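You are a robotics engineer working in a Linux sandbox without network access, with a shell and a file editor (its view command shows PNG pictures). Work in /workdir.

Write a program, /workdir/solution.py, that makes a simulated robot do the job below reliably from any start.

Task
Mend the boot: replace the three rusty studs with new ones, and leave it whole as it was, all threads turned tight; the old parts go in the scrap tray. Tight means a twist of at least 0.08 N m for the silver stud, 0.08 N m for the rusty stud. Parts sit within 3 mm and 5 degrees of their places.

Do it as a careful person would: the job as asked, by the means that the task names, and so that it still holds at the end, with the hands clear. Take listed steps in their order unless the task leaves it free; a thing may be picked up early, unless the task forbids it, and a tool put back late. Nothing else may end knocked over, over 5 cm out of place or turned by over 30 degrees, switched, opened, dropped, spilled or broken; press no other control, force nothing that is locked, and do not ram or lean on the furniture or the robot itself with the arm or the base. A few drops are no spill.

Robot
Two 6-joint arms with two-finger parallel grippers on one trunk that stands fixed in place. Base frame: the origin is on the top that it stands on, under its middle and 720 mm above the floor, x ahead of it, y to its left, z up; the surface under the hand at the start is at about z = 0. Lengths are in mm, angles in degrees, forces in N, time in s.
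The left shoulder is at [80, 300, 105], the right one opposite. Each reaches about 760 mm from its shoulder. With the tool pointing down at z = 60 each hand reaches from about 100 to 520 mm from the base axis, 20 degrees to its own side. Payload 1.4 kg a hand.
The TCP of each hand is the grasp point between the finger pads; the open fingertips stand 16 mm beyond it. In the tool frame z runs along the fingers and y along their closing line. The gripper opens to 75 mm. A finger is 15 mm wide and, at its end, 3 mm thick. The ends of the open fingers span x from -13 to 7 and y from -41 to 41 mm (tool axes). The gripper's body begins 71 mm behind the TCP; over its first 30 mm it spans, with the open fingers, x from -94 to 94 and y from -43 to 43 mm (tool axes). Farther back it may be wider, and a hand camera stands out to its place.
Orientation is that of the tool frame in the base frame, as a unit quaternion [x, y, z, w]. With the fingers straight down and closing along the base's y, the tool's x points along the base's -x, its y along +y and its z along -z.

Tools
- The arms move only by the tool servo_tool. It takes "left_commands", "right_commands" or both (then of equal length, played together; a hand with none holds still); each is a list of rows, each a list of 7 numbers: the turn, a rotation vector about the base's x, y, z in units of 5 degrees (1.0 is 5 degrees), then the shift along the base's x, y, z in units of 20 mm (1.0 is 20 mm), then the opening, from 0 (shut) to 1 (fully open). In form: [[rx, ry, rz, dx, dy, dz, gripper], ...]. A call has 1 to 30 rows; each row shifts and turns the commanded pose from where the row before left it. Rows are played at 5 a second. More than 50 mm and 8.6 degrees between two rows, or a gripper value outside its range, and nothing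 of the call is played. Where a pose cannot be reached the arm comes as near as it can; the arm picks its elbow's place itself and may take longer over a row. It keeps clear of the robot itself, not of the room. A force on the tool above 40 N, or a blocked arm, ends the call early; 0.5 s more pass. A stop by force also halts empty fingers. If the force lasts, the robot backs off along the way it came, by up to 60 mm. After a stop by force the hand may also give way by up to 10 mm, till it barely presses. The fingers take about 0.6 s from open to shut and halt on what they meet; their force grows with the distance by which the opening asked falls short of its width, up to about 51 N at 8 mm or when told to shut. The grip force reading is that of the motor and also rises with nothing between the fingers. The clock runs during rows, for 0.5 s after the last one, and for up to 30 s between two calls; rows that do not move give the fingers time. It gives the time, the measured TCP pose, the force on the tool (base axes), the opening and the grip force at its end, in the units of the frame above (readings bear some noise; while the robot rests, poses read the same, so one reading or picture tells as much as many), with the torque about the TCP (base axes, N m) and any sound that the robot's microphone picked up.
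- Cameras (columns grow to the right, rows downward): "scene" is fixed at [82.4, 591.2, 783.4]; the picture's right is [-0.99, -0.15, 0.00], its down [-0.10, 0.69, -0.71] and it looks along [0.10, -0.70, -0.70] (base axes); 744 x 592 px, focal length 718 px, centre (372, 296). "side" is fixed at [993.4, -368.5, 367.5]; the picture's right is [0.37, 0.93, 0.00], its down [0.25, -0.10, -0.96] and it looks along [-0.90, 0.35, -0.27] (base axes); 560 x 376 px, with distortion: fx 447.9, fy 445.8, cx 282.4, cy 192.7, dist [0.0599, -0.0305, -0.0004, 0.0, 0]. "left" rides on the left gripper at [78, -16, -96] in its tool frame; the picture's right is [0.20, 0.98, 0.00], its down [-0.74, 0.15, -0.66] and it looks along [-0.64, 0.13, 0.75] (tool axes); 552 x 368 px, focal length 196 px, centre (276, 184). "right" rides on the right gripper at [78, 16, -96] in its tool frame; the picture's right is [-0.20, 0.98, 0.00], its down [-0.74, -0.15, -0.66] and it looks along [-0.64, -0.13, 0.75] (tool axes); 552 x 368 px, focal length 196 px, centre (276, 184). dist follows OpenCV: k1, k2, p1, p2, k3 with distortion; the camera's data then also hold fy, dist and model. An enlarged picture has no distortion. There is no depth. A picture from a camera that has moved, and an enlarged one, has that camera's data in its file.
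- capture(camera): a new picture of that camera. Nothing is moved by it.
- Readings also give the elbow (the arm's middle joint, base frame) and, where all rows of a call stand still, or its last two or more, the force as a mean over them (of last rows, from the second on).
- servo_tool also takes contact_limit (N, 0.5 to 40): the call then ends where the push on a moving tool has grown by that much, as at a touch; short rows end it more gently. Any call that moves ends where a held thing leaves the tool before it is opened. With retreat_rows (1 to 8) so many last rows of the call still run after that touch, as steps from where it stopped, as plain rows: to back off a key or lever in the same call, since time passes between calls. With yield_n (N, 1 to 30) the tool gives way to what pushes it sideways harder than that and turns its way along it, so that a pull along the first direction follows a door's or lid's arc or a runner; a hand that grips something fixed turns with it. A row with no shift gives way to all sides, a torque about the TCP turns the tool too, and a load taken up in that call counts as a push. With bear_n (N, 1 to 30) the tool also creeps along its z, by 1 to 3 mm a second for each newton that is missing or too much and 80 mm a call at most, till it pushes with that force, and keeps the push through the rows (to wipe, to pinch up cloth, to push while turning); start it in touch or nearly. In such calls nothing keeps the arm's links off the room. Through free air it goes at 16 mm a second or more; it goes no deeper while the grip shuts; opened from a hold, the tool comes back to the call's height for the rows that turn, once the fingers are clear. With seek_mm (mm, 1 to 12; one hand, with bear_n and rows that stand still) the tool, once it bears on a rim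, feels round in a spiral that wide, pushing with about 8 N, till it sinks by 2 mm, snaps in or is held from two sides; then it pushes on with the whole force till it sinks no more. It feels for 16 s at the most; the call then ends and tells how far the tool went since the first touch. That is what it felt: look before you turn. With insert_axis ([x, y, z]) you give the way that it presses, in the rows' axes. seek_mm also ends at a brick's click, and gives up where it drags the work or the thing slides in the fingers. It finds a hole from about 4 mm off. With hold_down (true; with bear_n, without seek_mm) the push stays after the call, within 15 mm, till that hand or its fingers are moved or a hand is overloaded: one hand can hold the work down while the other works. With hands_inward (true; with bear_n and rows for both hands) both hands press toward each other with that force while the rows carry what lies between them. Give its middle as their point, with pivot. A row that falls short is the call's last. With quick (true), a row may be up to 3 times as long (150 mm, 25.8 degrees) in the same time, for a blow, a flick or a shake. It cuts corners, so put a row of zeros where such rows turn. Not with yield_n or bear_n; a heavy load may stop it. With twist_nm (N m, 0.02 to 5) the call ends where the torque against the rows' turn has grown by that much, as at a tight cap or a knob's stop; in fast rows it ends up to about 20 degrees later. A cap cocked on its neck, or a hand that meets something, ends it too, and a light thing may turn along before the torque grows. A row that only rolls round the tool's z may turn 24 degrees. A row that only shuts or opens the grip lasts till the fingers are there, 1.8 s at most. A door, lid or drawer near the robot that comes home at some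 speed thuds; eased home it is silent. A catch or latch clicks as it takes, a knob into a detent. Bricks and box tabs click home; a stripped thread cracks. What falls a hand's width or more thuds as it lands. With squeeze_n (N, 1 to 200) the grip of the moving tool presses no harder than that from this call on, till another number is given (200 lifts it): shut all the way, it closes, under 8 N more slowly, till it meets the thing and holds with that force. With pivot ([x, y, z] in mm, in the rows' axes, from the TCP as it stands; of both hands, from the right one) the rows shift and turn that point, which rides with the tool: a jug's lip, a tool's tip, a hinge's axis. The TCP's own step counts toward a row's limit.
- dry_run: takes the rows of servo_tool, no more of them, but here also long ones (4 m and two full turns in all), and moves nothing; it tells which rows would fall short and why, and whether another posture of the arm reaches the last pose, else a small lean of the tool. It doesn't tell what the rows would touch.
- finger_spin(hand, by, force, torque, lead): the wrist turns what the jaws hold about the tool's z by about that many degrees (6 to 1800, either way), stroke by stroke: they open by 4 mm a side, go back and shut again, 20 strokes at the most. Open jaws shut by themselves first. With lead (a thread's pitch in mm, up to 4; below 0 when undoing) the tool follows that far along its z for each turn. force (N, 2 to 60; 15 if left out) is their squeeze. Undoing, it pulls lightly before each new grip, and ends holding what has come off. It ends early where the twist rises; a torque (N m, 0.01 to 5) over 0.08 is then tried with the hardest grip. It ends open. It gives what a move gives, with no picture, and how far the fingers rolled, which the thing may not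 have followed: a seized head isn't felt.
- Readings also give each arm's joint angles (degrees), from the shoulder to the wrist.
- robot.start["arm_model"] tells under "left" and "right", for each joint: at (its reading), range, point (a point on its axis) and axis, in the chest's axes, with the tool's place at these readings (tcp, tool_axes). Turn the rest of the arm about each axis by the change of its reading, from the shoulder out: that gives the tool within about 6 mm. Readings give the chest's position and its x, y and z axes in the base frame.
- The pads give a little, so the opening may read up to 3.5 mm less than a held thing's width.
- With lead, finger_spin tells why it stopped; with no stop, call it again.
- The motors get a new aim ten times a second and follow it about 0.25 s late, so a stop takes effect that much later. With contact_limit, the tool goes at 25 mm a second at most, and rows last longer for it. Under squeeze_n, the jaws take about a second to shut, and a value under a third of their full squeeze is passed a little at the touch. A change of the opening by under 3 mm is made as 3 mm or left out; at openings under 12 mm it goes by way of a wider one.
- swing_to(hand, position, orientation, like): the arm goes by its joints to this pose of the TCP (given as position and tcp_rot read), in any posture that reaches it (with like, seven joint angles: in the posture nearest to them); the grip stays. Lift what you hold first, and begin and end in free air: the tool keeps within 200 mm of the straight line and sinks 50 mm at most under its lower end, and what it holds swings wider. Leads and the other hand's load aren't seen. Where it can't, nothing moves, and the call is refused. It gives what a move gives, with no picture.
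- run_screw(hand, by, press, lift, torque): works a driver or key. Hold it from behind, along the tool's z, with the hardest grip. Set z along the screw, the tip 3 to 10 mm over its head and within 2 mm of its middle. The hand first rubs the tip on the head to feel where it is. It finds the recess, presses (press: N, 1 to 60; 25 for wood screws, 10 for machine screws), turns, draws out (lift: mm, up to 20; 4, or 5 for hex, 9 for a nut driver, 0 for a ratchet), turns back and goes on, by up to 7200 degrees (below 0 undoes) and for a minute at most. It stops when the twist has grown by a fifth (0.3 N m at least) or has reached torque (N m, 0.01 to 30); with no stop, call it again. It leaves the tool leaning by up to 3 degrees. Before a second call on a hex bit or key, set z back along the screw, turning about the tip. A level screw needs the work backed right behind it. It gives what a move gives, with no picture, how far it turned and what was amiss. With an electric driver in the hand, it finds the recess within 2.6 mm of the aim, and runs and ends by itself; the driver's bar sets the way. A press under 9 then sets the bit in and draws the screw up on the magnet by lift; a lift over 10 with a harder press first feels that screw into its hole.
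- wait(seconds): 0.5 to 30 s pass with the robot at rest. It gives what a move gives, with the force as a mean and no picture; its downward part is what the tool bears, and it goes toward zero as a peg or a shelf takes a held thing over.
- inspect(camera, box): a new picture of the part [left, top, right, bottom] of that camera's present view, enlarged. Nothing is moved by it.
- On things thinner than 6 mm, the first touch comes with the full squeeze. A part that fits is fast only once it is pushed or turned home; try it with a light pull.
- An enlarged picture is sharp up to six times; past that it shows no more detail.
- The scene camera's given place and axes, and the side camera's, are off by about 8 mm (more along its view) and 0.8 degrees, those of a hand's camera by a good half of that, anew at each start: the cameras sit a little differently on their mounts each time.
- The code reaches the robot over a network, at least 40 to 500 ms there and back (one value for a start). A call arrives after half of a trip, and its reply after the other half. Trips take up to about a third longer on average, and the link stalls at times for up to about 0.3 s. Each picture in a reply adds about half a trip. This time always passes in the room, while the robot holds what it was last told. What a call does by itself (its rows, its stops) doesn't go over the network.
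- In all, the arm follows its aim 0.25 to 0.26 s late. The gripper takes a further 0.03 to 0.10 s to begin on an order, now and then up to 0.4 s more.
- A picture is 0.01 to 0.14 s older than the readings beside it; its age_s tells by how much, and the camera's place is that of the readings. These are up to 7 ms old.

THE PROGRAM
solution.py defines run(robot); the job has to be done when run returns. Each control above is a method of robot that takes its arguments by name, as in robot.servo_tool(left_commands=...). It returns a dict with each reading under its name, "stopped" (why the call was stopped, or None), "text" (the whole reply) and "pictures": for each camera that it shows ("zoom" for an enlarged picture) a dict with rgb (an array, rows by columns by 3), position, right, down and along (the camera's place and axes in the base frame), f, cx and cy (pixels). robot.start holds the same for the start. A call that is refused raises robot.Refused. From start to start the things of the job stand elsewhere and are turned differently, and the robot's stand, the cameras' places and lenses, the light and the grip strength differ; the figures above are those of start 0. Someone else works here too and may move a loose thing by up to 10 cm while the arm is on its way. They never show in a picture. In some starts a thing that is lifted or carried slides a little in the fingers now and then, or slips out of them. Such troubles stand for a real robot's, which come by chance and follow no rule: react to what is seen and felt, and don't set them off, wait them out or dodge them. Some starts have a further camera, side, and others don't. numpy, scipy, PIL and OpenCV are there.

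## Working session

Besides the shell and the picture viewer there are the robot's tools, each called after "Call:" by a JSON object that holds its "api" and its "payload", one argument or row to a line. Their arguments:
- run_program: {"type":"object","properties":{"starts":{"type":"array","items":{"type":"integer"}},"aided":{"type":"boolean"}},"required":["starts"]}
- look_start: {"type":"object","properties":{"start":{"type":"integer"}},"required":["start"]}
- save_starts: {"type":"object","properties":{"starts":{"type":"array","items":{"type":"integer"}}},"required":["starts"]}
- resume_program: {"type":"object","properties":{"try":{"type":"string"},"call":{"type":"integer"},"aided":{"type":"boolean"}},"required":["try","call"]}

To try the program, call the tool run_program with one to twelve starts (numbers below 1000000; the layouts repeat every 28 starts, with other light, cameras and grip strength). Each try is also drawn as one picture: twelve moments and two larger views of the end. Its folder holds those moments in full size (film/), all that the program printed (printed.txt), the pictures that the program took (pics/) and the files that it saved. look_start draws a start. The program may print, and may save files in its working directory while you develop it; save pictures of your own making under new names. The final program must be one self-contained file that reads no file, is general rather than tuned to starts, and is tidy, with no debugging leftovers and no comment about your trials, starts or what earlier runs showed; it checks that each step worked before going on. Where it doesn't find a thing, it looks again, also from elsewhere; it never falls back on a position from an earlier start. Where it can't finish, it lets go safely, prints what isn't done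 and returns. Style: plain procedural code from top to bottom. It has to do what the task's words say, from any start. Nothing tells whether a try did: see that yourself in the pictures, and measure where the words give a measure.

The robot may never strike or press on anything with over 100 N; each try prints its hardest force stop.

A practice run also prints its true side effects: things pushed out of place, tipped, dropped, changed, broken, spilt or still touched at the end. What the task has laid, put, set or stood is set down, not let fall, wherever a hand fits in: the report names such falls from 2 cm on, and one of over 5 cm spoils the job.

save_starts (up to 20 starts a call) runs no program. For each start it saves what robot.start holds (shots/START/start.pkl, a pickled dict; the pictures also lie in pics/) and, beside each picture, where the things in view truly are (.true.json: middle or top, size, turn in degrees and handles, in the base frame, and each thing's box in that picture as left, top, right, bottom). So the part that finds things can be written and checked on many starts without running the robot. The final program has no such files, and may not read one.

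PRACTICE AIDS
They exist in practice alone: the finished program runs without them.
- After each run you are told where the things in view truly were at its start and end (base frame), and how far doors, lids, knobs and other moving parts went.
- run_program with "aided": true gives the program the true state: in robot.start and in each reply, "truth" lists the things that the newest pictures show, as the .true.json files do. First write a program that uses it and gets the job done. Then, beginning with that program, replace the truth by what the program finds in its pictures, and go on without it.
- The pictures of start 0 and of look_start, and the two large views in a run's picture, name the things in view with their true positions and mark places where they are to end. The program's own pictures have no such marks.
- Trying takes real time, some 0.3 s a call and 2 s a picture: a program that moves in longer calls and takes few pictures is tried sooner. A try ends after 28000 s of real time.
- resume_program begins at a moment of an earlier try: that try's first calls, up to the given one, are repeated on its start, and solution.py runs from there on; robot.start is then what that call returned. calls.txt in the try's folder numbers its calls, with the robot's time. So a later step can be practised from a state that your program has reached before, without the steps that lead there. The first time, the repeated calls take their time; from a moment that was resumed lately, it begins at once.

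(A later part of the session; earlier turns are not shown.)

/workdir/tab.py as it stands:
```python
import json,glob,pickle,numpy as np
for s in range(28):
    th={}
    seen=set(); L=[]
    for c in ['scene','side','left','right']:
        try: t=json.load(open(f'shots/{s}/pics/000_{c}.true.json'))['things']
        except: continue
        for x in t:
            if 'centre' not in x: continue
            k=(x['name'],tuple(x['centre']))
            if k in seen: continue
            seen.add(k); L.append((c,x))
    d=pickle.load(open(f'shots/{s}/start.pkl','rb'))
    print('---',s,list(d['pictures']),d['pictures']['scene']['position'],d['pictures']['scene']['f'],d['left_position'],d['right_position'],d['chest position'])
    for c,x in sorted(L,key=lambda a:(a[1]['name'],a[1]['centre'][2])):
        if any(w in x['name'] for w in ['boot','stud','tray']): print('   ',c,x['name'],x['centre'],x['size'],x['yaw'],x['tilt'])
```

```bash
cd /workdir; python3 tab.py | tail -n +231 | grep -v " 120.0\] \[20"
```

```text
    scene stud board [335.0, -305.0, 9.0] [200.0, 220.0, 18.0] -90.0 0
--- 18 ['scene', 'right', 'left', 'side'] [ 68.8 608.8 864.4] 750.2 [397.5, 294.0, 115.9] [398.0, -295.3, 120.6] [-0.0, -0.1, 104.9]
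    scene football boot [134.0, 44.0, 57.0] [265.0, 110.0, 114.0] -94.0 0
    scene scrap tray [356.0, -320.0, 19.0] [150.0, 110.0, 22.0] 11.0 0
    scene silver stud [371.0, -158.0, 9.0] [20.0, 17.0, 25.0] 105.0 90
    scene silver stud [223.0, -154.0, 9.0] [20.0, 17.0, 25.0] 134.0 90
    scene silver stud [210.0, -192.0, 9.0] [20.0, 17.0, 25.0] -47.0 90
    scene stud board [327.0, -274.0, 9.0] [200.0, 220.0, 18.0] -95.0 0
--- 19 ['scene', 'right', 'left', 'side'] [  74.5 -741.6  779.7] 686.6 [399.9, 294.6, 117.9] [398.7, -294.0, 120.5] [-0.0, 0.0, 104.9]
    scene football boot [131.0, 11.0, 57.0] [265.0, 110.0, 114.0] -96.0 0
    scene scrap tray [318.0, -326.0, 19.0] [150.0, 110.0, 22.0] -91.0 0
    scene silver stud [314.0, -169.0, 9.0] [20.0, 17.0, 25.0] 53.0 90
    scene silver stud [269.0, -155.0, 9.0] [20.0, 17.0, 25.0] -65.0 90
    scene silver stud [239.0, -259.0, 17.0] [20.0, 17.0, 25.0] -174.0 90
    scene stud board [278.0, -326.0, 9.0] [200.0, 220.0, 18.0] -91.0 0
--- 20 ['scene', 'right', 'left', 'side'] [-122.8  522.6  765.4] 777.9 [396.7, 294.6, 116.0] [398.3, -294.5, 120.8] [-0.1, -0.0, 104.9]
    scene football boot [209.0, 42.0, 57.0] [265.0, 110.0, 114.0] -96.0 0
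    scene scrap tray [375.0, -255.0, 19.0] [150.0, 110.0, 22.0] -90.0 0
    scene silver stud [202.0, -202.0, 9.0] [20.0, 17.0, 25.0] -119.0 90
    scene silver stud [314.0, -377.0, 9.0] [20.0, 17.0, 25.0] 140.0 90
    scene silver stud [229.0, -312.0, 17.0] [20.0, 17.0, 25.0] 65.0 90
    scene stud board [335.0, -255.0, 9.0] [200.0, 220.0, 18.0] -90.0 0
--- 21 ['scene', 'right', 'left', 'side'] [ 11.  616.5 840.2] 813.3 [399.0, 294.4, 107.3] [398.2, -294.4, 121.1] [0.0, 0.1, 105.1]
    scene football boot [145.0, 48.0, 57.0] [265.0, 110.0, 114.0] -78.0 0
    scene scrap tray [399.0, -255.0, 19.0] [150.0, 110.0, 22.0] 79.0 0
    scene silver stud [234.0, -168.0, 9.0] [20.0, 17.0, 25.0] -152.0 90
    scene silver stud [331.0, -122.0, 9.0] [20.0, 17.0, 25.0] 104.0 90
    scene silver stud [327.0, -151.0, 9.0] [20.0, 17.0, 25.0] 100.0 90
    scene stud board [374.0, -272.0, 9.0] [200.0, 220.0, 18.0] -88.0 0
--- 22 ['scene', 'right', 'left', 'side'] [-296.8 -782.4 1057.6] 813.3 [397.6, 294.6, 122.6] [397.9, -294.6, 120.9] [-0.1, -0.0, 105.1]
    scene football boot [217.0, 30.0, 57.0] [265.0, 110.0, 114.0] -91.0 0
    scene scrap tray [356.0, -230.0, 19.0] [150.0, 110.0, 22.0] -84.0 0
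    scene silver stud [241.0, -398.0, 9.0] [20.0, 17.0, 25.0] -31.0 90
    scene silver stud [317.0, -383.0, 9.0] [20.0, 17.0, 25.0] 14.0 90
    scene silver stud [250.0, -338.0, 17.0] [20.0, 17.0, 25.0] -146.0 90
    scene stud board [316.0, -234.0, 9.0] [200.0, 220.0, 18.0] -84.0 0
--- 23 ['scene', 'right', 'left', 'side'] [731.8 255.1 802.8] 813.3 [398.4, 294.1, 113.2] [401.0, -294.9, 120.1] [0.1, -0.1, 105.0]
    scene football boot [176.0, 22.0, 57.0] [265.0, 110.0, 114.0] -67.0 0
    scene scrap tray [372.0, -271.0, 19.0] [150.0, 110.0, 22.0] -91.0 0
    scene silver stud [209.0, -191.0, 9.0] [20.0, 17.0, 25.0] 103.0 90
    scene silver stud [254.0, -410.0, 9.0] [20.0, 17.0, 25.0] -10.0 90
    scene silver stud [383.0, -113.0, 9.0] [20.0, 17.0, 25.0] 15.0 90
    scene stud board [332.0, -270.0, 9.0] [200.0, 220.0, 18.0] -91.0 0
--- 24 ['scene', 'right', 'left', 'side'] [ 24.1 522.6 834.6] 756.0 [398.5, 294.9, 115.1] [398.7, -294.6, 120.4] [0.2, 0.1, 104.9]
    scene football boot [160.0, -31.0, 57.0] [265.0, 110.0, 114.0] -95.0 0
    scene scrap tray [375.0, -305.0, 19.0] [150.0, 110.0, 22.0] -90.0 0
    scene silver stud [271.0, -449.0, 9.0] [20.0, 17.0, 25.0] -134.0 90
    scene silver stud [402.0, -175.0, 9.0] [20.0, 17.0, 25.0] -157.0 90
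    scene silver stud [229.0, -229.0, 17.0] [20.0, 17.0, 25.0] 86.0 90
    scene stud board [335.0, -305.0, 9.0] [200.0, 220.0, 18.0] -90.0 0
--- 25 ['scene', 'right', 'left', 'side'] [ -76.1 -715.2  907.9] 686.9 [398.1, 294.3, 115.8] [398.3, -294.5, 120.5] [-0.0, -0.1, 105.0]
    scene football boot [165.0, -56.0, 57.0] [265.0, 110.0, 114.0] -94.0 0
    scene scrap tray [375.0, -455.0, 19.0] [150.0, 110.0, 22.0] -90.0 0
    scene silver stud [281.0, -339.0, 9.0] [20.0, 17.0, 25.0] -25.0 90
    scene silver stud [207.0, -410.0, 9.0] [20.0, 17.0, 25.0] -58.0 90
    scene silver stud [280.0, -586.0, 9.0] [20.0, 17.0, 25.0] -162.0 90
--- 26 ['scene', 'right', 'left', 'side'] [-319.5 -752.8  694.9] 708.8 [396.1, 294.2, 115.7] [397.8, -294.5, 120.6] [-0.2, 0.0, 105.1]
    scene football boot [176.0, -52.0, 57.0] [265.0, 110.0, 114.0] -81.0 0
    scene scrap tray [375.0, -455.0, 19.0] [150.0, 110.0, 22.0] -90.0 0
    scene silver stud [348.0, -313.0, 9.0] [20.0, 17.0, 25.0] 12.0 90
    scene silver stud [205.0, -386.0, 9.0] [20.0, 17.0, 25.0] 2.0 90
    scene silver stud [214.0, -506.0, 9.0] [20.0, 17.0, 25.0] -166.0 97
--- 27 ['scene', 'right', 'left', 'side'] [-122.9  444.9  895.4] 793.1 [398.4, 294.6, 115.7] [399.3, -295.1, 120.7] [-0.2, -0.2, 105.0]
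    scene football boot [132.0, 23.0, 57.0] [265.0, 110.0, 114.0] -81.0 0
    scene scrap tray [383.0, -276.0, 19.0] [150.0, 110.0, 22.0] -94.0 0
    scene silver stud [295.0, -129.0, 9.0] [20.0, 17.0, 25.0] -42.0 90
    scene silver stud [368.0, -112.0, 9.0] [20.0, 17.0, 25.0] -109.0 90
    scene silver stud [292.0, -390.0, 9.0] [20.0, 17.0, 25.0] -120.0 90
    scene stud board [343.0, -274.0, 9.0] [200.0, 220.0, 18.0] -94.0 0
```

View /workdir/pics/m0.png

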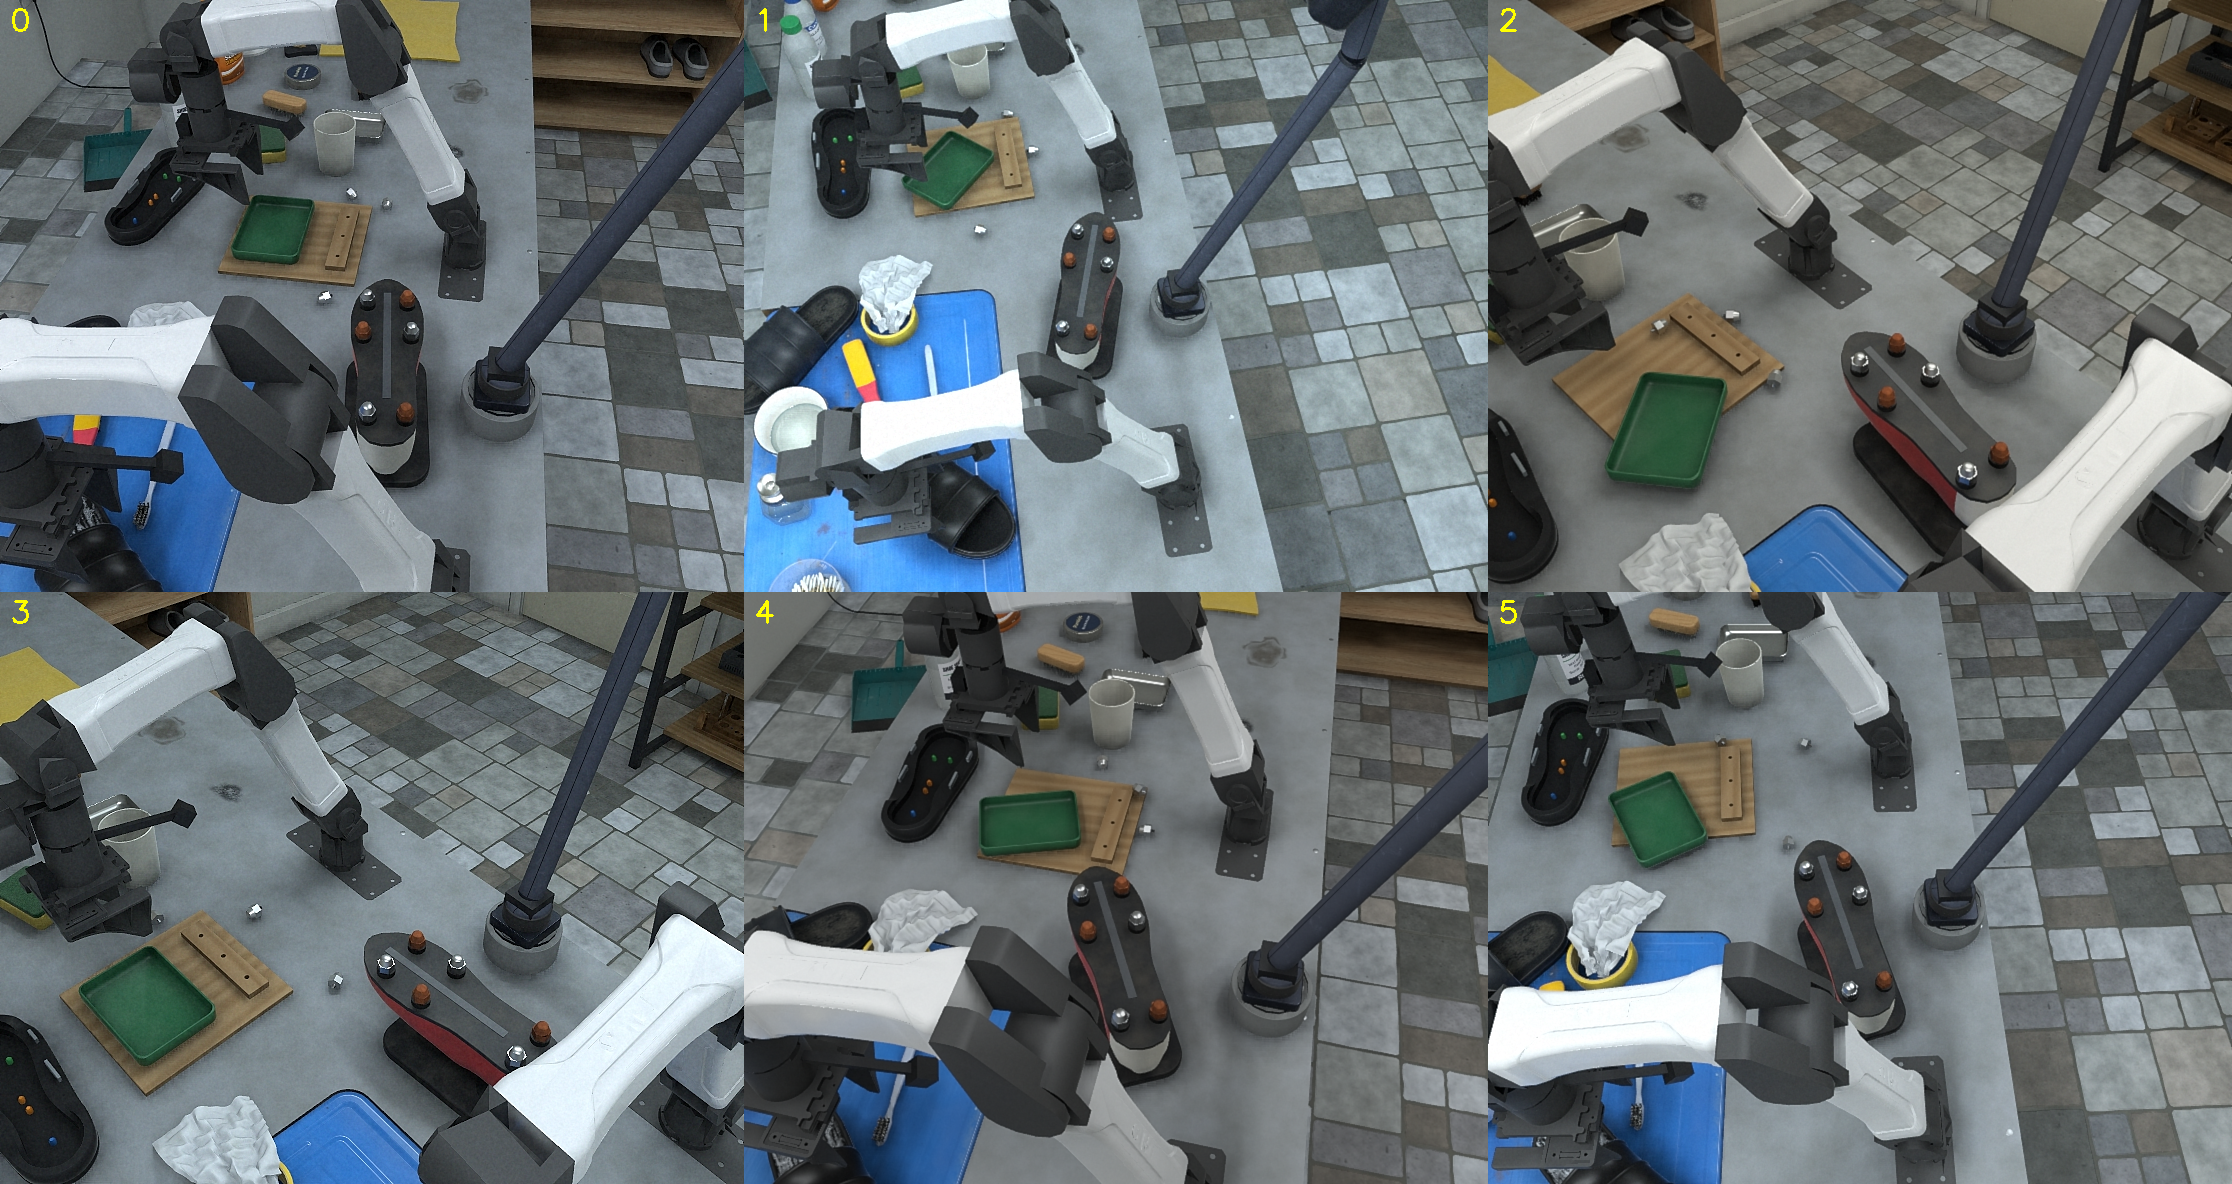

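View /workdir/pics/m12.png

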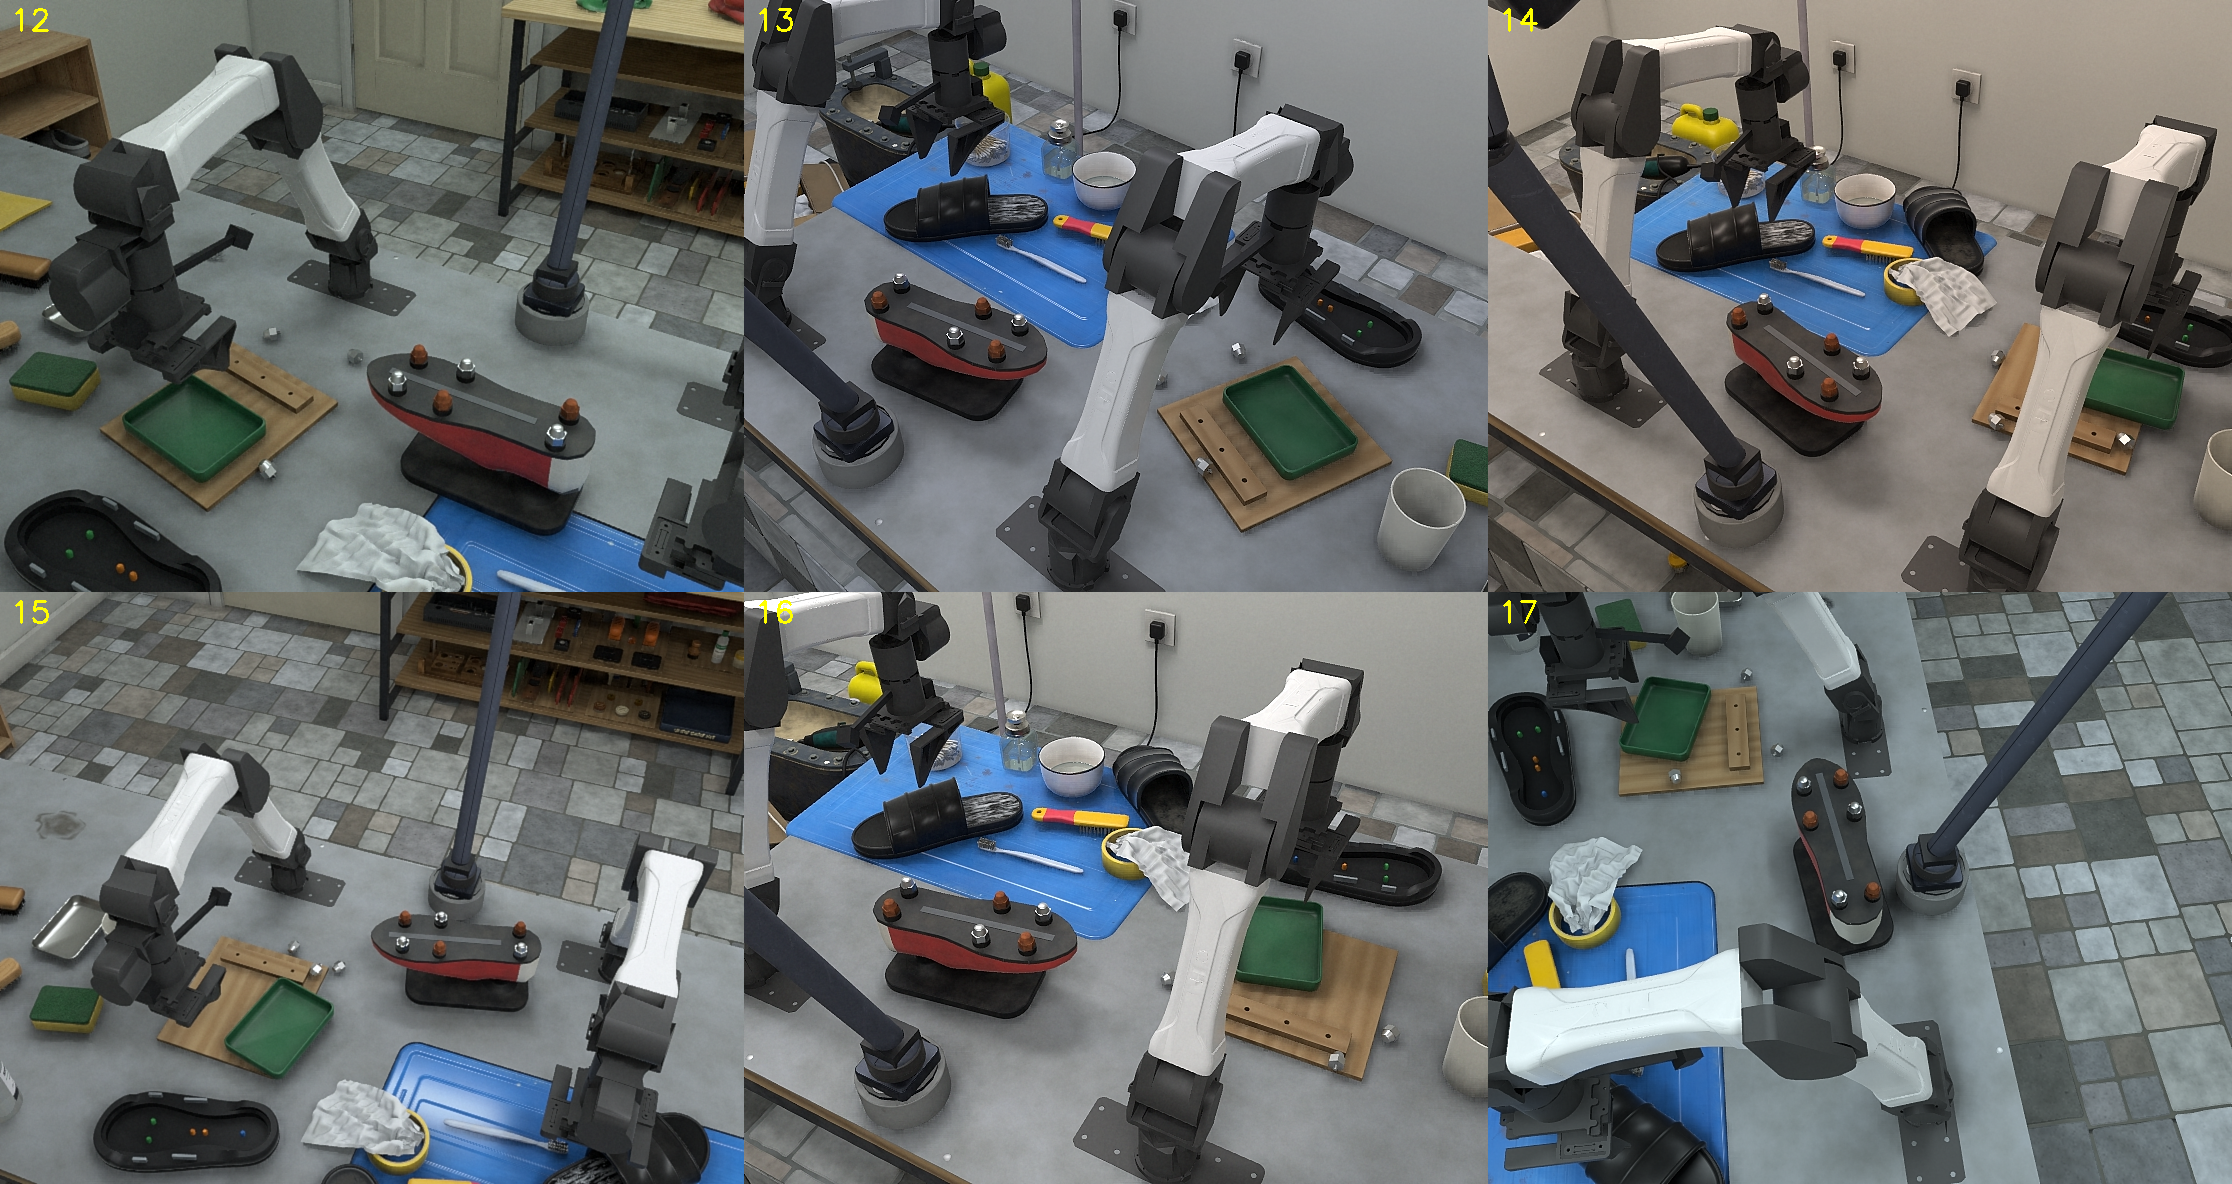

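```bash
cd /workdir; cat > solution.py <<'E'
import numpy as np, pickle, os
from scipy.spatial.transform import Rotation as Rot

def run(robot):
    print(os.getcwd(), os.listdir('.'))
    s = robot.start
    def show(r, tag):
        print(tag, r['time'], r['right_position'], np.round((Rot.from_quat(r['right_tcp_rot'])*Rot.from_quat([0,1,0,0]).inv()).as_rotvec(degrees=True),2), r['right_force'], r['right_wrist_torque'], r['right_grip_width'], r['right_joint angles'], r['stopped'], list(r.get('pictures',{})))
    show(s,'start')
    r = robot.inspect(camera='scene', box=[335,275,435,355]); print(r['text']); print({k:v for k,v in r['pictures']['zoom'].items() if k!='rgb'}, r['pictures']['zoom']['rgb'].shape)
    r = robot.inspect(camera='scene', box=[300,180,420,310]); print({k:v for k,v in r['pictures']['zoom'].items() if k!='rgb'}, r['pictures']['zoom']['rgb'].shape)
    r = robot.inspect(camera='side', box=[240,160,370,250]); print({k:v for k,v in r['pictures']['zoom'].items() if k!='rgb'}, r['pictures']['zoom']['rgb'].shape)
    r = robot.servo_tool(right_commands=[[0,0,0,0,0,0,1]]); show(r,'zero'); print(r['text']); print(r.keys())
    r = robot.servo_tool(right_commands=[[0,0,0,0,0,0,1]]); show(r,'zero')
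    for i in range(3):
        r = robot.servo_tool(right_commands=[[0,0,0,0,0,1,1]]); show(r,'up20')
    for i in range(6):
        r = robot.servo_tool(right_commands=[[0,0,0,-0.05,0,0,1]]); show(r,'x-1')
    for i in range(6):
        r = robot.servo_tool(right_commands=[[0,0,0,0.05,0,0,1]]); show(r,'x+1')
    for i in range(6):
        r = robot.servo_tool(right_commands=[[0,0,0,0,0.05,0,1]]); show(r,'y+1')
    for i in range(6):
        r = robot.servo_tool(right_commands=[[0,0,0,0,0,-0.05,1]]); show(r,'z-1')
    r = robot.servo_tool(right_commands=[[0,0,0,-1,1,0,1]]*6); show(r,'go')
    r = robot.servo_tool(right_commands=[[0,0,0,0,0,-1,1]]*6); show(r,'down')
    r = robot.capture(camera='right'); print(r['text'])
    r = robot.inspect(camera='right', box=[200,60,380,200]); print({k:v for k,v in r['pictures']['zoom'].items() if k!='rgb'}, r['pictures']['zoom']['rgb'].shape)
    r = robot.dry_run(right_commands=[[0,9,0,0,0,0,1],[0,9,0,0,0,0,1]]); print(r)
E
```

```text
(no output)
```

Call:
{"api": "run_program", "payload": {
  "starts": [0],
  "aided": true
}}

```text
start 0: the program ran to its end; ended at 27 s after 37 calls; force stops 0; side effects: none; picture: runs/004_start0/film.png
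truly, at the start (base frame, mm): football boot middle [147.0, 11.0, 57.0], turned -83.0 degrees; silver stud middle [266.0, -432.0, 9.0], turned 24.0 degrees; silver stud middle [157.0, 112.0, 120.0], turned -83.0 degrees; silver stud middle [120.0, -17.0, 120.0], turned -83.0 degrees; silver stud middle [200.0, -413.0, 9.0], turned -180.0 degrees; silver stud middle [264.0, -169.0, 9.0], turned 124.0 degrees; silver stud middle [183.0, -66.0, 120.0], turned -83.0 degrees; rusty stud middle [114.0, 106.0, 120.0], turned -83.0 degrees; rusty stud middle [180.0, -9.0, 120.0], turned -83.0 degrees; rusty stud middle [131.0, -73.0, 120.0], turned -83.0 degrees; scrap tray top [375.0, -305.0, 12.0], turned -90.0 degrees; black right sandal middle [416.0, 310.0, 40.0], turned 136.0 degrees; scrap tray middle [375.0, -305.0, 19.0], turned -90.0 degrees; stud board middle [335.0, -305.0, 9.0], turned -90.0 degrees; pale blue toothbrush middle [415.0, 141.0, 7.0], turned 95.0 degrees; steel pump dish middle [630.0, 292.0, 95.0], slid to -0.0 (shut 0.0, open 6.0)
truly, at the end (base frame, mm): football boot middle [147.0, 11.0, 57.0], turned -83.0 degrees; silver stud middle [266.0, -432.0, 9.0], turned 24.0 degrees; silver stud middle [157.0, 112.0, 120.0], turned -83.0 degrees; silver stud middle [120.0, -17.0, 120.0], turned -83.0 degrees; silver stud middle [200.0, -413.0, 9.0], turned -180.0 degrees; silver stud middle [264.0, -169.0, 9.0], turned 124.0 degrees; silver stud middle [183.0, -66.0, 120.0], turned -83.0 degrees; rusty stud middle [114.0, 106.0, 120.0], turned -83.0 degrees; rusty stud middle [180.0, -9.0, 120.0], turned -83.0 degrees; rusty stud middle [131.0, -73.0, 120.0], turned -83.0 degrees; scrap tray top [375.0, -305.0, 12.0], turned -90.0 degrees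; black right sandal middle [416.0, 310.0, 40.0], turned 136.0 degrees; stud board middle [335.0, -305.0, 9.0], turned -90.0 degrees; scrap tray middle [375.0, -305.0, 19.0], turned -90.0 degrees; pale blue toothbrush middle [415.0, 141.0, 7.0], turned 95.0 degrees; steel pump dish middle [630.0, 292.0, 95.0], slid to -0.0 (shut 0.0, open 6.0)
truly, parts that move: steel pump dish slides from 0 (shut) to 6 (open) mm: -0 at the start, -0 to -0 on the way, -0 at the end
es; no clear posture reaches the last pose from here)', 'right hand would fall short': 'row 1, 2 (row 1: joint 4 at its end (1 is at the shoulder); short by 2.0 mm and 4.0 degrees; no clear posture reaches the last pose from here)', 'truth': [{'name': 'football boot', 'centre': [147.0, 11.0, 57.0], 'size': [265.0, 110.0, 114.0], 'yaw': -83.0, 'tilt': 0, 'foot_top_z': [0.0, 114.0]}, {'name': 'silver stud', 'centre': [266.0, -432.0, 9.0], 'size': [20.0, 17.0, 25.0], 'yaw': 24.0, 'tilt': 110, 'foot_top_z': [-7.0, 25.0]}, {'name': 'silver stud', 'centre': [157.0, 112.0, 120.0], 'size': [20.0, 17.0, 25.0], 'yaw': -83.0, 'tilt': 0, 'foot_top_z': [108.0, 133.0]}, {'name': 'silver stud', 'centre': [120.0, -17.0, 120.0], 'size': [20.0, 17.0, 25.0], 'yaw': -83.0, 'tilt': 0, 'foot_top_z': [108.0, 133.0]}, {'name': 'silver stud', 'centre': [200.0, -413.0, 9.0], 'size': [20.0, 17.0, 25.0], 'yaw': -180.0, 'tilt': 90, 'foot_top_z': [0.0, 17.0]}, {'name': 'silver stud', 'centre': [264.0, -169.0, 9.0], 'size': [20.0, 17.0, 25.0], 'yaw': 124.0, 'tilt': 90, 'foot_top_z': [0.0, 17.0]}, {'name': 'silver stud', 'centre': [183.0, -66.0, 120.0], 'size': [20.0, 17.0, 25.0], 'yaw': -83.0, 'tilt': 0, 'foot_top_z': [108.0, 133.0]}, {'name': 'rusty stud', 'centre': [114.0, 106.0, 120.0], 'size': [20.0, 17.0, 25.0], 'yaw': -83.0, 'tilt':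 0, 'foot_top_z': [108.0, 133.0]}, {'name': 'rusty stud', 'centre': [180.0, -9.0, 120.0], 'size': [20.0, 17.0, 25.0], 'yaw': -83.0, 'tilt': 0, 'foot_top_z': [108.0, 133.0]}, {'name': 'rusty stud', 'centre': [131.0, -73.0, 120.0], 'size': [20.0, 17.0, 25.0], 'yaw': -83.0, 'tilt': 0, 'foot_top_z': [108.0, 133.0]}, {'name': 'scrap tray', 'top': [375.0, -305.0, 12.0], 'size': [144.0, 104.0], 'yaw': -90.0}, {'name': 'black right sandal', 'centre': [416.0, 310.0, 40.0], 'size': [270.0, 108.0, 79.0], 'yaw': 136.0, 'tilt': 0, 'foot_top_z': [0.0, 79.0]}, {'name': 'stud board', 'centre': [335.0, -305.0, 9.0], 'size': [200.0, 220.0, 18.0], 'yaw': -90.0, 'tilt': 0, 'foot_top_z': [0.0, 18.0]}, {'name': 'scrap tray', 'centre': [375.0, -305.0, 19.0], 'size': [150.0, 110.0, 22.0], 'yaw': -90.0, 'tilt': 0, 'foot_top_z': [8.0, 30.0]}, {'name': 'pale blue toothbrush', 'centre': [415.0, 141.0, 7.0], 'size': [177.0, 12.0, 15.0], 'yaw': 95.0, 'tilt': 0, 'foot_top_z': [0.0, 15.0]}, {'name': 'steel pump dish', 'centre': [630.0, 292.0, 95.0], 'handles': [[630.0, 292.0, 100.0]], 'moves': 'slides', 'axis': [0.0, 0.0, -1.0], 'now': -0.0, 'shut_open': [0.0, 6.0]}], 'pictures': {}}
```

```bash
cd /workdir; ls runs/004_start0 runs/004_start0/pics runs/004_start0/film; cut -c1-330 runs/004_start0/printed.txt | head -90; head -8 runs/004_start0/calls.txt | cut -c1-200
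```

```text
runs/004_start0:
calls.txt
film
film.png
pics
printed.txt
solution.py

runs/004_start0/film:
00_0s.png
01_0s.png
02_6s.png
03_6s.png
04_11s.png
05_11s.png
06_17s.png
07_17s.png
08_22s.png
09_22s.png
10_27s.png
11_27s.png

runs/004_start0/pics:
000_left.json
000_left.png
000_right.json
000_right.png
000_scene.json
000_scene.png
000_side.json
000_side.png
001_zoom.json
001_zoom.png
002_zoom.json
002_zoom.png
003_zoom.json
003_zoom.png
039_right.json
039_right.png
040_zoom.json
040_zoom.png
/workdir/runs/004_start0 ['.link', 'solution.py', 'printed.txt', 'pics']
start 0.0 [398.8, -295.1, 120.4] [ 0.57  1.15 -0.34] [0.0, -0.2, -0.1] [0.03, 0.0, 0.03] 75.0 [0.4, 26.0, 0.0, 73.8, 81.3, 89.4, 0.7] None ['scene', 'right', 'left', 'side']
7.40 times; it has an f, cx and cy of its own
{'position': array([ 82.4, 591.2, 783.4]), 'right': array([-0.9892, -0.1466,  0.    ]), 'down': array([-0.103 ,  0.6949, -0.7117]), 'along': array([ 0.1044, -0.704 , -0.7025]), 'f': 5314.4, 'cx': 275.8, 'cy': 155.4, 'age_s': 0.095} (592, 744, 3)
{'position': array([ 82.4, 591.2, 783.4]), 'right': array([-0.9892, -0.1466,  0.    ]), 'down': array([-0.103 ,  0.6949, -0.7117]), 'along': array([ 0.1044, -0.704 , -0.7025]), 'f': 3270.4, 'cx': 426.6, 'cy': 528.2, 'age_s': 0.072} (592, 744, 3)
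{'position': array([ 993.4, -368.5,  367.5]), 'right': array([0.3675, 0.93  , 0.    ]), 'down': array([ 0.2508, -0.0991, -0.963 ]), 'along': array([-0.8956,  0.3539, -0.2697]), 'f': 1860.6, 'cx': 186.4, 'cy': 136.3, 'age_s': 0.11} (375, 560, 3)
zero 1.1 [398.8, -295.1, 120.4] [ 0.57  1.15 -0.34] [-0.3, -0.1, -0.7] [0.02, 0.0, 0.02] 75.0 [0.4, 26.0, 0.0, 73.8, 81.3, 89.4, 0.7] None []
time: 1.1
left_position: [398.1, 295.3, 115.1]
left_tcp_rot: [-0.002, 1.0, -0.003, -0.004]
left_force: [1.2, 0.1, -1.3]
left_mean force: [-0.15, -0.09, 0.02]
left_wrist_torque: [-0.01, -0.01, -0.02]
left_grip_width: 75.0
left_finger_force: 0.0
left_joint angles: [0.5, 25.1, 0.0, 76.2, 79.2, 89.6, 0.7]
left_elbow: [191.9, 299.2, 343.9]
right_position: [398.8, -295.1, 120.4]
right_tcp_rot: [0.003, 1.0, 0.005, -0.01]
right_force: [-0.3, -0.1, -0.7]
right_mean force: [0.11, 0.0, 0.06]
right_wrist_torque: [0.02, 0.0, 0.02]
right_grip_width: 75.0
right_finger_force: 0.1
right_joint angles: [0.4, 26.0, 0.0, 73.8, 81.3, 89.4, 0.7]
right_elbow: [196.1, -299.0, 342.0]
right joints allow a turn about the tool's z of: [120.0, -120.0]
chest position: [0.1, -0.1, 105.0]
chest axes: [[1.0, 0.0, 0.0], [0.0, 1.0, 0.0], [0.0, 0.0, 1.0]]
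dict_keys(['stopped', 'text', 'time', 'left_position', 'left_tcp_rot', 'left_force', 'left_mean force', 'left_wrist_torque', 'left_grip_width', 'left_finger_force', 'left_joint angles', 'left_elbow', 'right_position', 'right_tcp_rot', 'right_force', 'right_mean force', 'right_wrist_torque', 'right_grip_width', 'right_finger_forc
zero 1.8 [398.8, -295.1, 120.4] [ 0.57  1.15 -0.34] [0.2, -0.4, 0.2] [0.03, 0.0, 0.03] 75.0 [0.4, 26.0, 0.0, 73.8, 81.3, 89.4, 0.7] None []
up20 2.6 [397.9, -295.4, 140.9] [ 0.57  0.69 -0.34] [-5.2, 0.6, -2.7] [0.02, -0.05, -0.03] 75.0 [0.4, 25.9, 0.0, 69.1, 85.7, 89.4, 0.7] None []
up20 3.4 [397.7, -295.3, 148.4] [ 0.57  0.34 -0.34] [-2.2, -0.1, -0.9] [-0.02, -0.02, 0.01] 75.0 [0.4, 25.9, 0.0, 67.4, 87.0, 89.4, 0.7] None []
up20 4.1 [396.9, -295.1, 148.8] [ 0.57  0.46 -0.34] [-2.1, 0.7, -1.9] [-0.04, -0.04, 0.02] 75.0 [0.4, 25.9, 0.0, 67.4, 87.3, 89.4, 0.7] None []
x-1 4.9 [397.0, -295.0, 148.9] [ 0.57  0.46 -0.34] [-0.9, 0.7, -0.9] [0.01, -0.04, 0.03] 75.0 [0.5, 25.9, 0.0, 67.4, 87.3, 89.4, 0.7] None []
x-1 5.8 [397.3, -295.1, 149.0] [ 0.57  0.46 -0.34] [1.6, 0.0, 1.3] [0.01, -0.05, 0.01] 75.0 [0.4, 25.8, 0.0, 67.4, 87.2, 89.4, 0.7] None []
x-1 6.5 [396.2, -295.0, 147.7] [ 0.57  0.8  -0.34] [3.4, -0.3, 2.3] [0.04, 0.0, 0.03] 75.0 [0.5, 25.8, 0.0, 67.8, 87.2, 89.4, 0.7] None []
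x-1 7.3 [394.8, -295.0, 146.6] [ 0.57  1.15 -0.34] [2.4, 0.9, 0.3] [-0.02, 0.0, 0.0] 75.0 [0.4, 25.8, 0.0, 68.1, 87.2, 89.4, 0.7] None []
x-1 8.1 [393.7, -295.3, 147.0] [ 0.57  1.26 -0.34] [3.2, 0.0, 0.5] [-0.02, 0.0, 0.02] 75.0 [0.4, 25.6, 0.0, 68.3, 87.3, 89.4, 0.7] None []
x-1 8.9 [392.2, -295.0, 147.0] [ 0.57  1.26 -0.34] [1.2, -0.5, 0.8] [0.0, 0.03, -0.01] 75.0 [0.4, 25.3, 0.0, 68.7, 87.2, 89.4, 0.7] None []
x+1 9.6 [391.9, -295.0, 146.9] [ 0.57  1.38 -0.34] [0.0, -0.6, 0.3] [0.03, 0.01, 0.03] 75.0 [0.4, 25.3, 0.0, 68.8, 87.3, 89.4, 0.7] None []
x+1 10.4 [391.8, -295.3, 147.0] [ 0.57  1.38 -0.34] [-0.5, 0.0, -1.3] [0.01, -0.01, 0.01] 75.0 [0.4, 25.3, 0.0, 68.7, 87.3, 89.4, 0.7] None []
x+1 11.2 [392.5, -294.8, 147.9] [ 0.57  1.26 -0.34] [-1.1, -1.1, -1.3] [0.01, 0.04, 0.01] 75.0 [0.5, 25.3, 0.0, 68.5, 87.3, 89.4, 0.7] None []
x+1 11.9 [393.6, -295.3, 148.9] [ 0.57  0.8  -0.34] [-1.4, -0.5, -1.1] [0.0, -0.06, 0.05] 75.0 [0.4, 25.3, 0.0, 68.2, 87.3, 89.4, 0.7] None []
x+1 12.7 [395.6, -295.1, 150.4] [ 0.57  0.34 -0.34] [-2.8, 0.1, -1.7] [-0.02, 0.0, 0.02] 75.0 [0.5, 25.4, 0.0, 67.7, 87.3, 89.4, 0.7] None []
x+1 13.5 [395.6, -295.1, 150.5] [ 0.57  0.34 -0.34] [-2.7, -0.4, -1.4] [0.0, -0.03, -0.02] 75.0 [0.5, 25.3, 0.0, 67.7, 87.3, 89.4, 0.7] None []
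y+1 14.2 [396.3, -294.8, 151.4] [ 0.57  0.11 -0.34] [-2.4, -0.4, -2.1] [0.02, -0.07, -0.01] 75.0 [0.5, 25.4, 0.0, 67.4, 87.3, 89.4, 0.7] None []
y+1 15.0 [396.3, -293.7, 151.3] [ 0.57  0.11 -0.11] [-4.4, 0.0, -2.7] [0.04, -0.03, 0.03] 75.0 [0.7, 25.4, 0.0, 67.4, 87.3, 89.4, 0.8] None []
y+1 15.8 [396.4, -293.7, 151.4] [ 0.57  0.11 -0.11] [-2.4, 0.1, -2.2] [-0.02, -0.06, 0.05] 75.0 [0.6, 25.4, 0.0, 67.4, 87.3, 89.4, 0.8] None []
y+1 16.6 [396.4, -293.3, 151.4] [ 0.57  0.11 -0.11] [-2.0, -0.6, -1.2] [0.0, -0.04, 0.02] 75.0 [0.7, 25.4, 0.0, 67.4, 87.3, 89.4, 0.8] None []
y+1 17.3 [396.4, -291.9, 151.4] [ 0.57  0.11 -0.11] [-1.9, -0.6, -1.3] [0.01, -0.02, 0.02] 75.0 [0.9, 25.4, 0.0, 67.4, 87.3, 89.4, 1.0] None []
y+1 18.1 [396.4, -291.8, 151.4] [ 0.57  0.11 -0.11] [-1.9, -0.6, -1.0] [0.01, -0.02, 0.03] 75.0 [0.9, 25.4, 0.0, 67.4, 87.3, 89.4, 1.0] None []
z-1 18.9 [396.6, -291.7, 151.4] [0.57 0.   0.  ] [-2.6, -0.8, -0.1] [0.02, -0.04, 0.05] 75.0 [0.9, 25.4, 0.0, 67.4, 87.3, 89.4, 1.0] None []
z-1 19.6 [396.8, -291.7, 151.2] [0.57 0.   0.  ] [-1.5, 0.0, 0.0] [0.04, 0.0, 0.03] 75.0 [0.9, 25.4, 0.0, 67.4, 87.2, 89.4, 1.0] None []
z-1 20.4 [397.4, -291.8, 151.2] [ 0.57 -0.11  0.  ] [0.1, -0.3, 0.9] [-0.03, 0.0, 0.04] 75.0 [0.9, 25.4, 0.0, 67.4, 87.1, 89.4, 1.0] None []
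z-1 21.2 [396.3, -291.7, 149.7] [0.57 0.23 0.  ] [0.8, 0.2, 2.2] [-0.01, 0.04, 0.04] 75.0 [1.0, 25.4, 0.0, 67.8, 87.0, 89.4, 1.0] None []
z-1 21.9 [396.3, -291.7, 149.4] [0.57 0.23 0.  ] [0.1, 0.3, 1.0] [0.02, 0.07, 0.07] 75.0 [1.0, 25.4, 0.0, 67.8, 87.0, 89.4, 1.0] None []
z-1 22.7 [395.8, -290.7, 147.7] [0.57 0.34 0.  ] [-1.0, 0.2, -0.7] [0.0, 0.0, 0.01] 75.0 [1.1, 25.4, 0.0, 68.3, 86.7, 89.4, 1.2] None []
go 24.5 [274.8, -170.9, 143.0] [0.34 1.49 0.  ] [3.4, 0.9, 1.6] [0.0, 0.02, 0.05] 75.0 [25.9, 4.8, 0.0, 95.7, 80.6, 88.9, 25.9] None []
down 26.2 [277.4, -168.5, 29.0] [ 1.15  0.34 -0.11] [1.2, 0.2, 1.7] [0.02, 0.04, 0.0] 75.0 [26.1, 8.4, 0.0, 118.0, 53.4, 88.9, 26.2] None []
taken
{'position': array([ 199.9, -153.6,  125.4]), 'right': array([0.2037, 0.9789, 0.0176]), 'down': array([ 0.7417, -0.166 ,  0.6499]), 'along': array([ 0.6391, -0.1193, -0.7598]), 'f': 515.5, 'cx': 239.2, 'cy': 325.9, 'age_s': 0.038} (368, 552, 3)
{'stopped': None, 'text': 'right hand would fall short: row 1, 2 (row 1: joint 4 at its end (1 is at the shoulder); short by 2.0 mm and 4.0 degrees; no clear posture reaches the last pose from here)', 'right hand would fall short': 'row 1, 2 (row 1: joint 4 at its end (1 is at the shoulder); short by 2.0 mm and 4.0 degrees; no c
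1 0.1 s inspect
2 0.2 s inspect
3 0.2 s inspect
4 1.1 s servo_tool
5 1.8 s servo_tool
6 2.6 s servo_tool
7 3.4 s servo_tool
8 4.1 s servo_tool
```

```bash
cd /workdir; python3 -c "
import cv2,numpy as np
p='runs/004_start0/pics/'
a=np.hstack([cv2.imread(p+'001_zoom.png'),cv2.imread(p+'002_zoom.png')])
b=np.hstack([cv2.imread(p+'039_right.png'),cv2.imread(p+'040_zoom.png')])
b=np.pad(b,((0,0),(0,a.shape[1]-b.shape[1]),(0,0)))
cv2.imwrite('pics/v.png',np.vstack([a,b]))"
```

```text
(no output)
```

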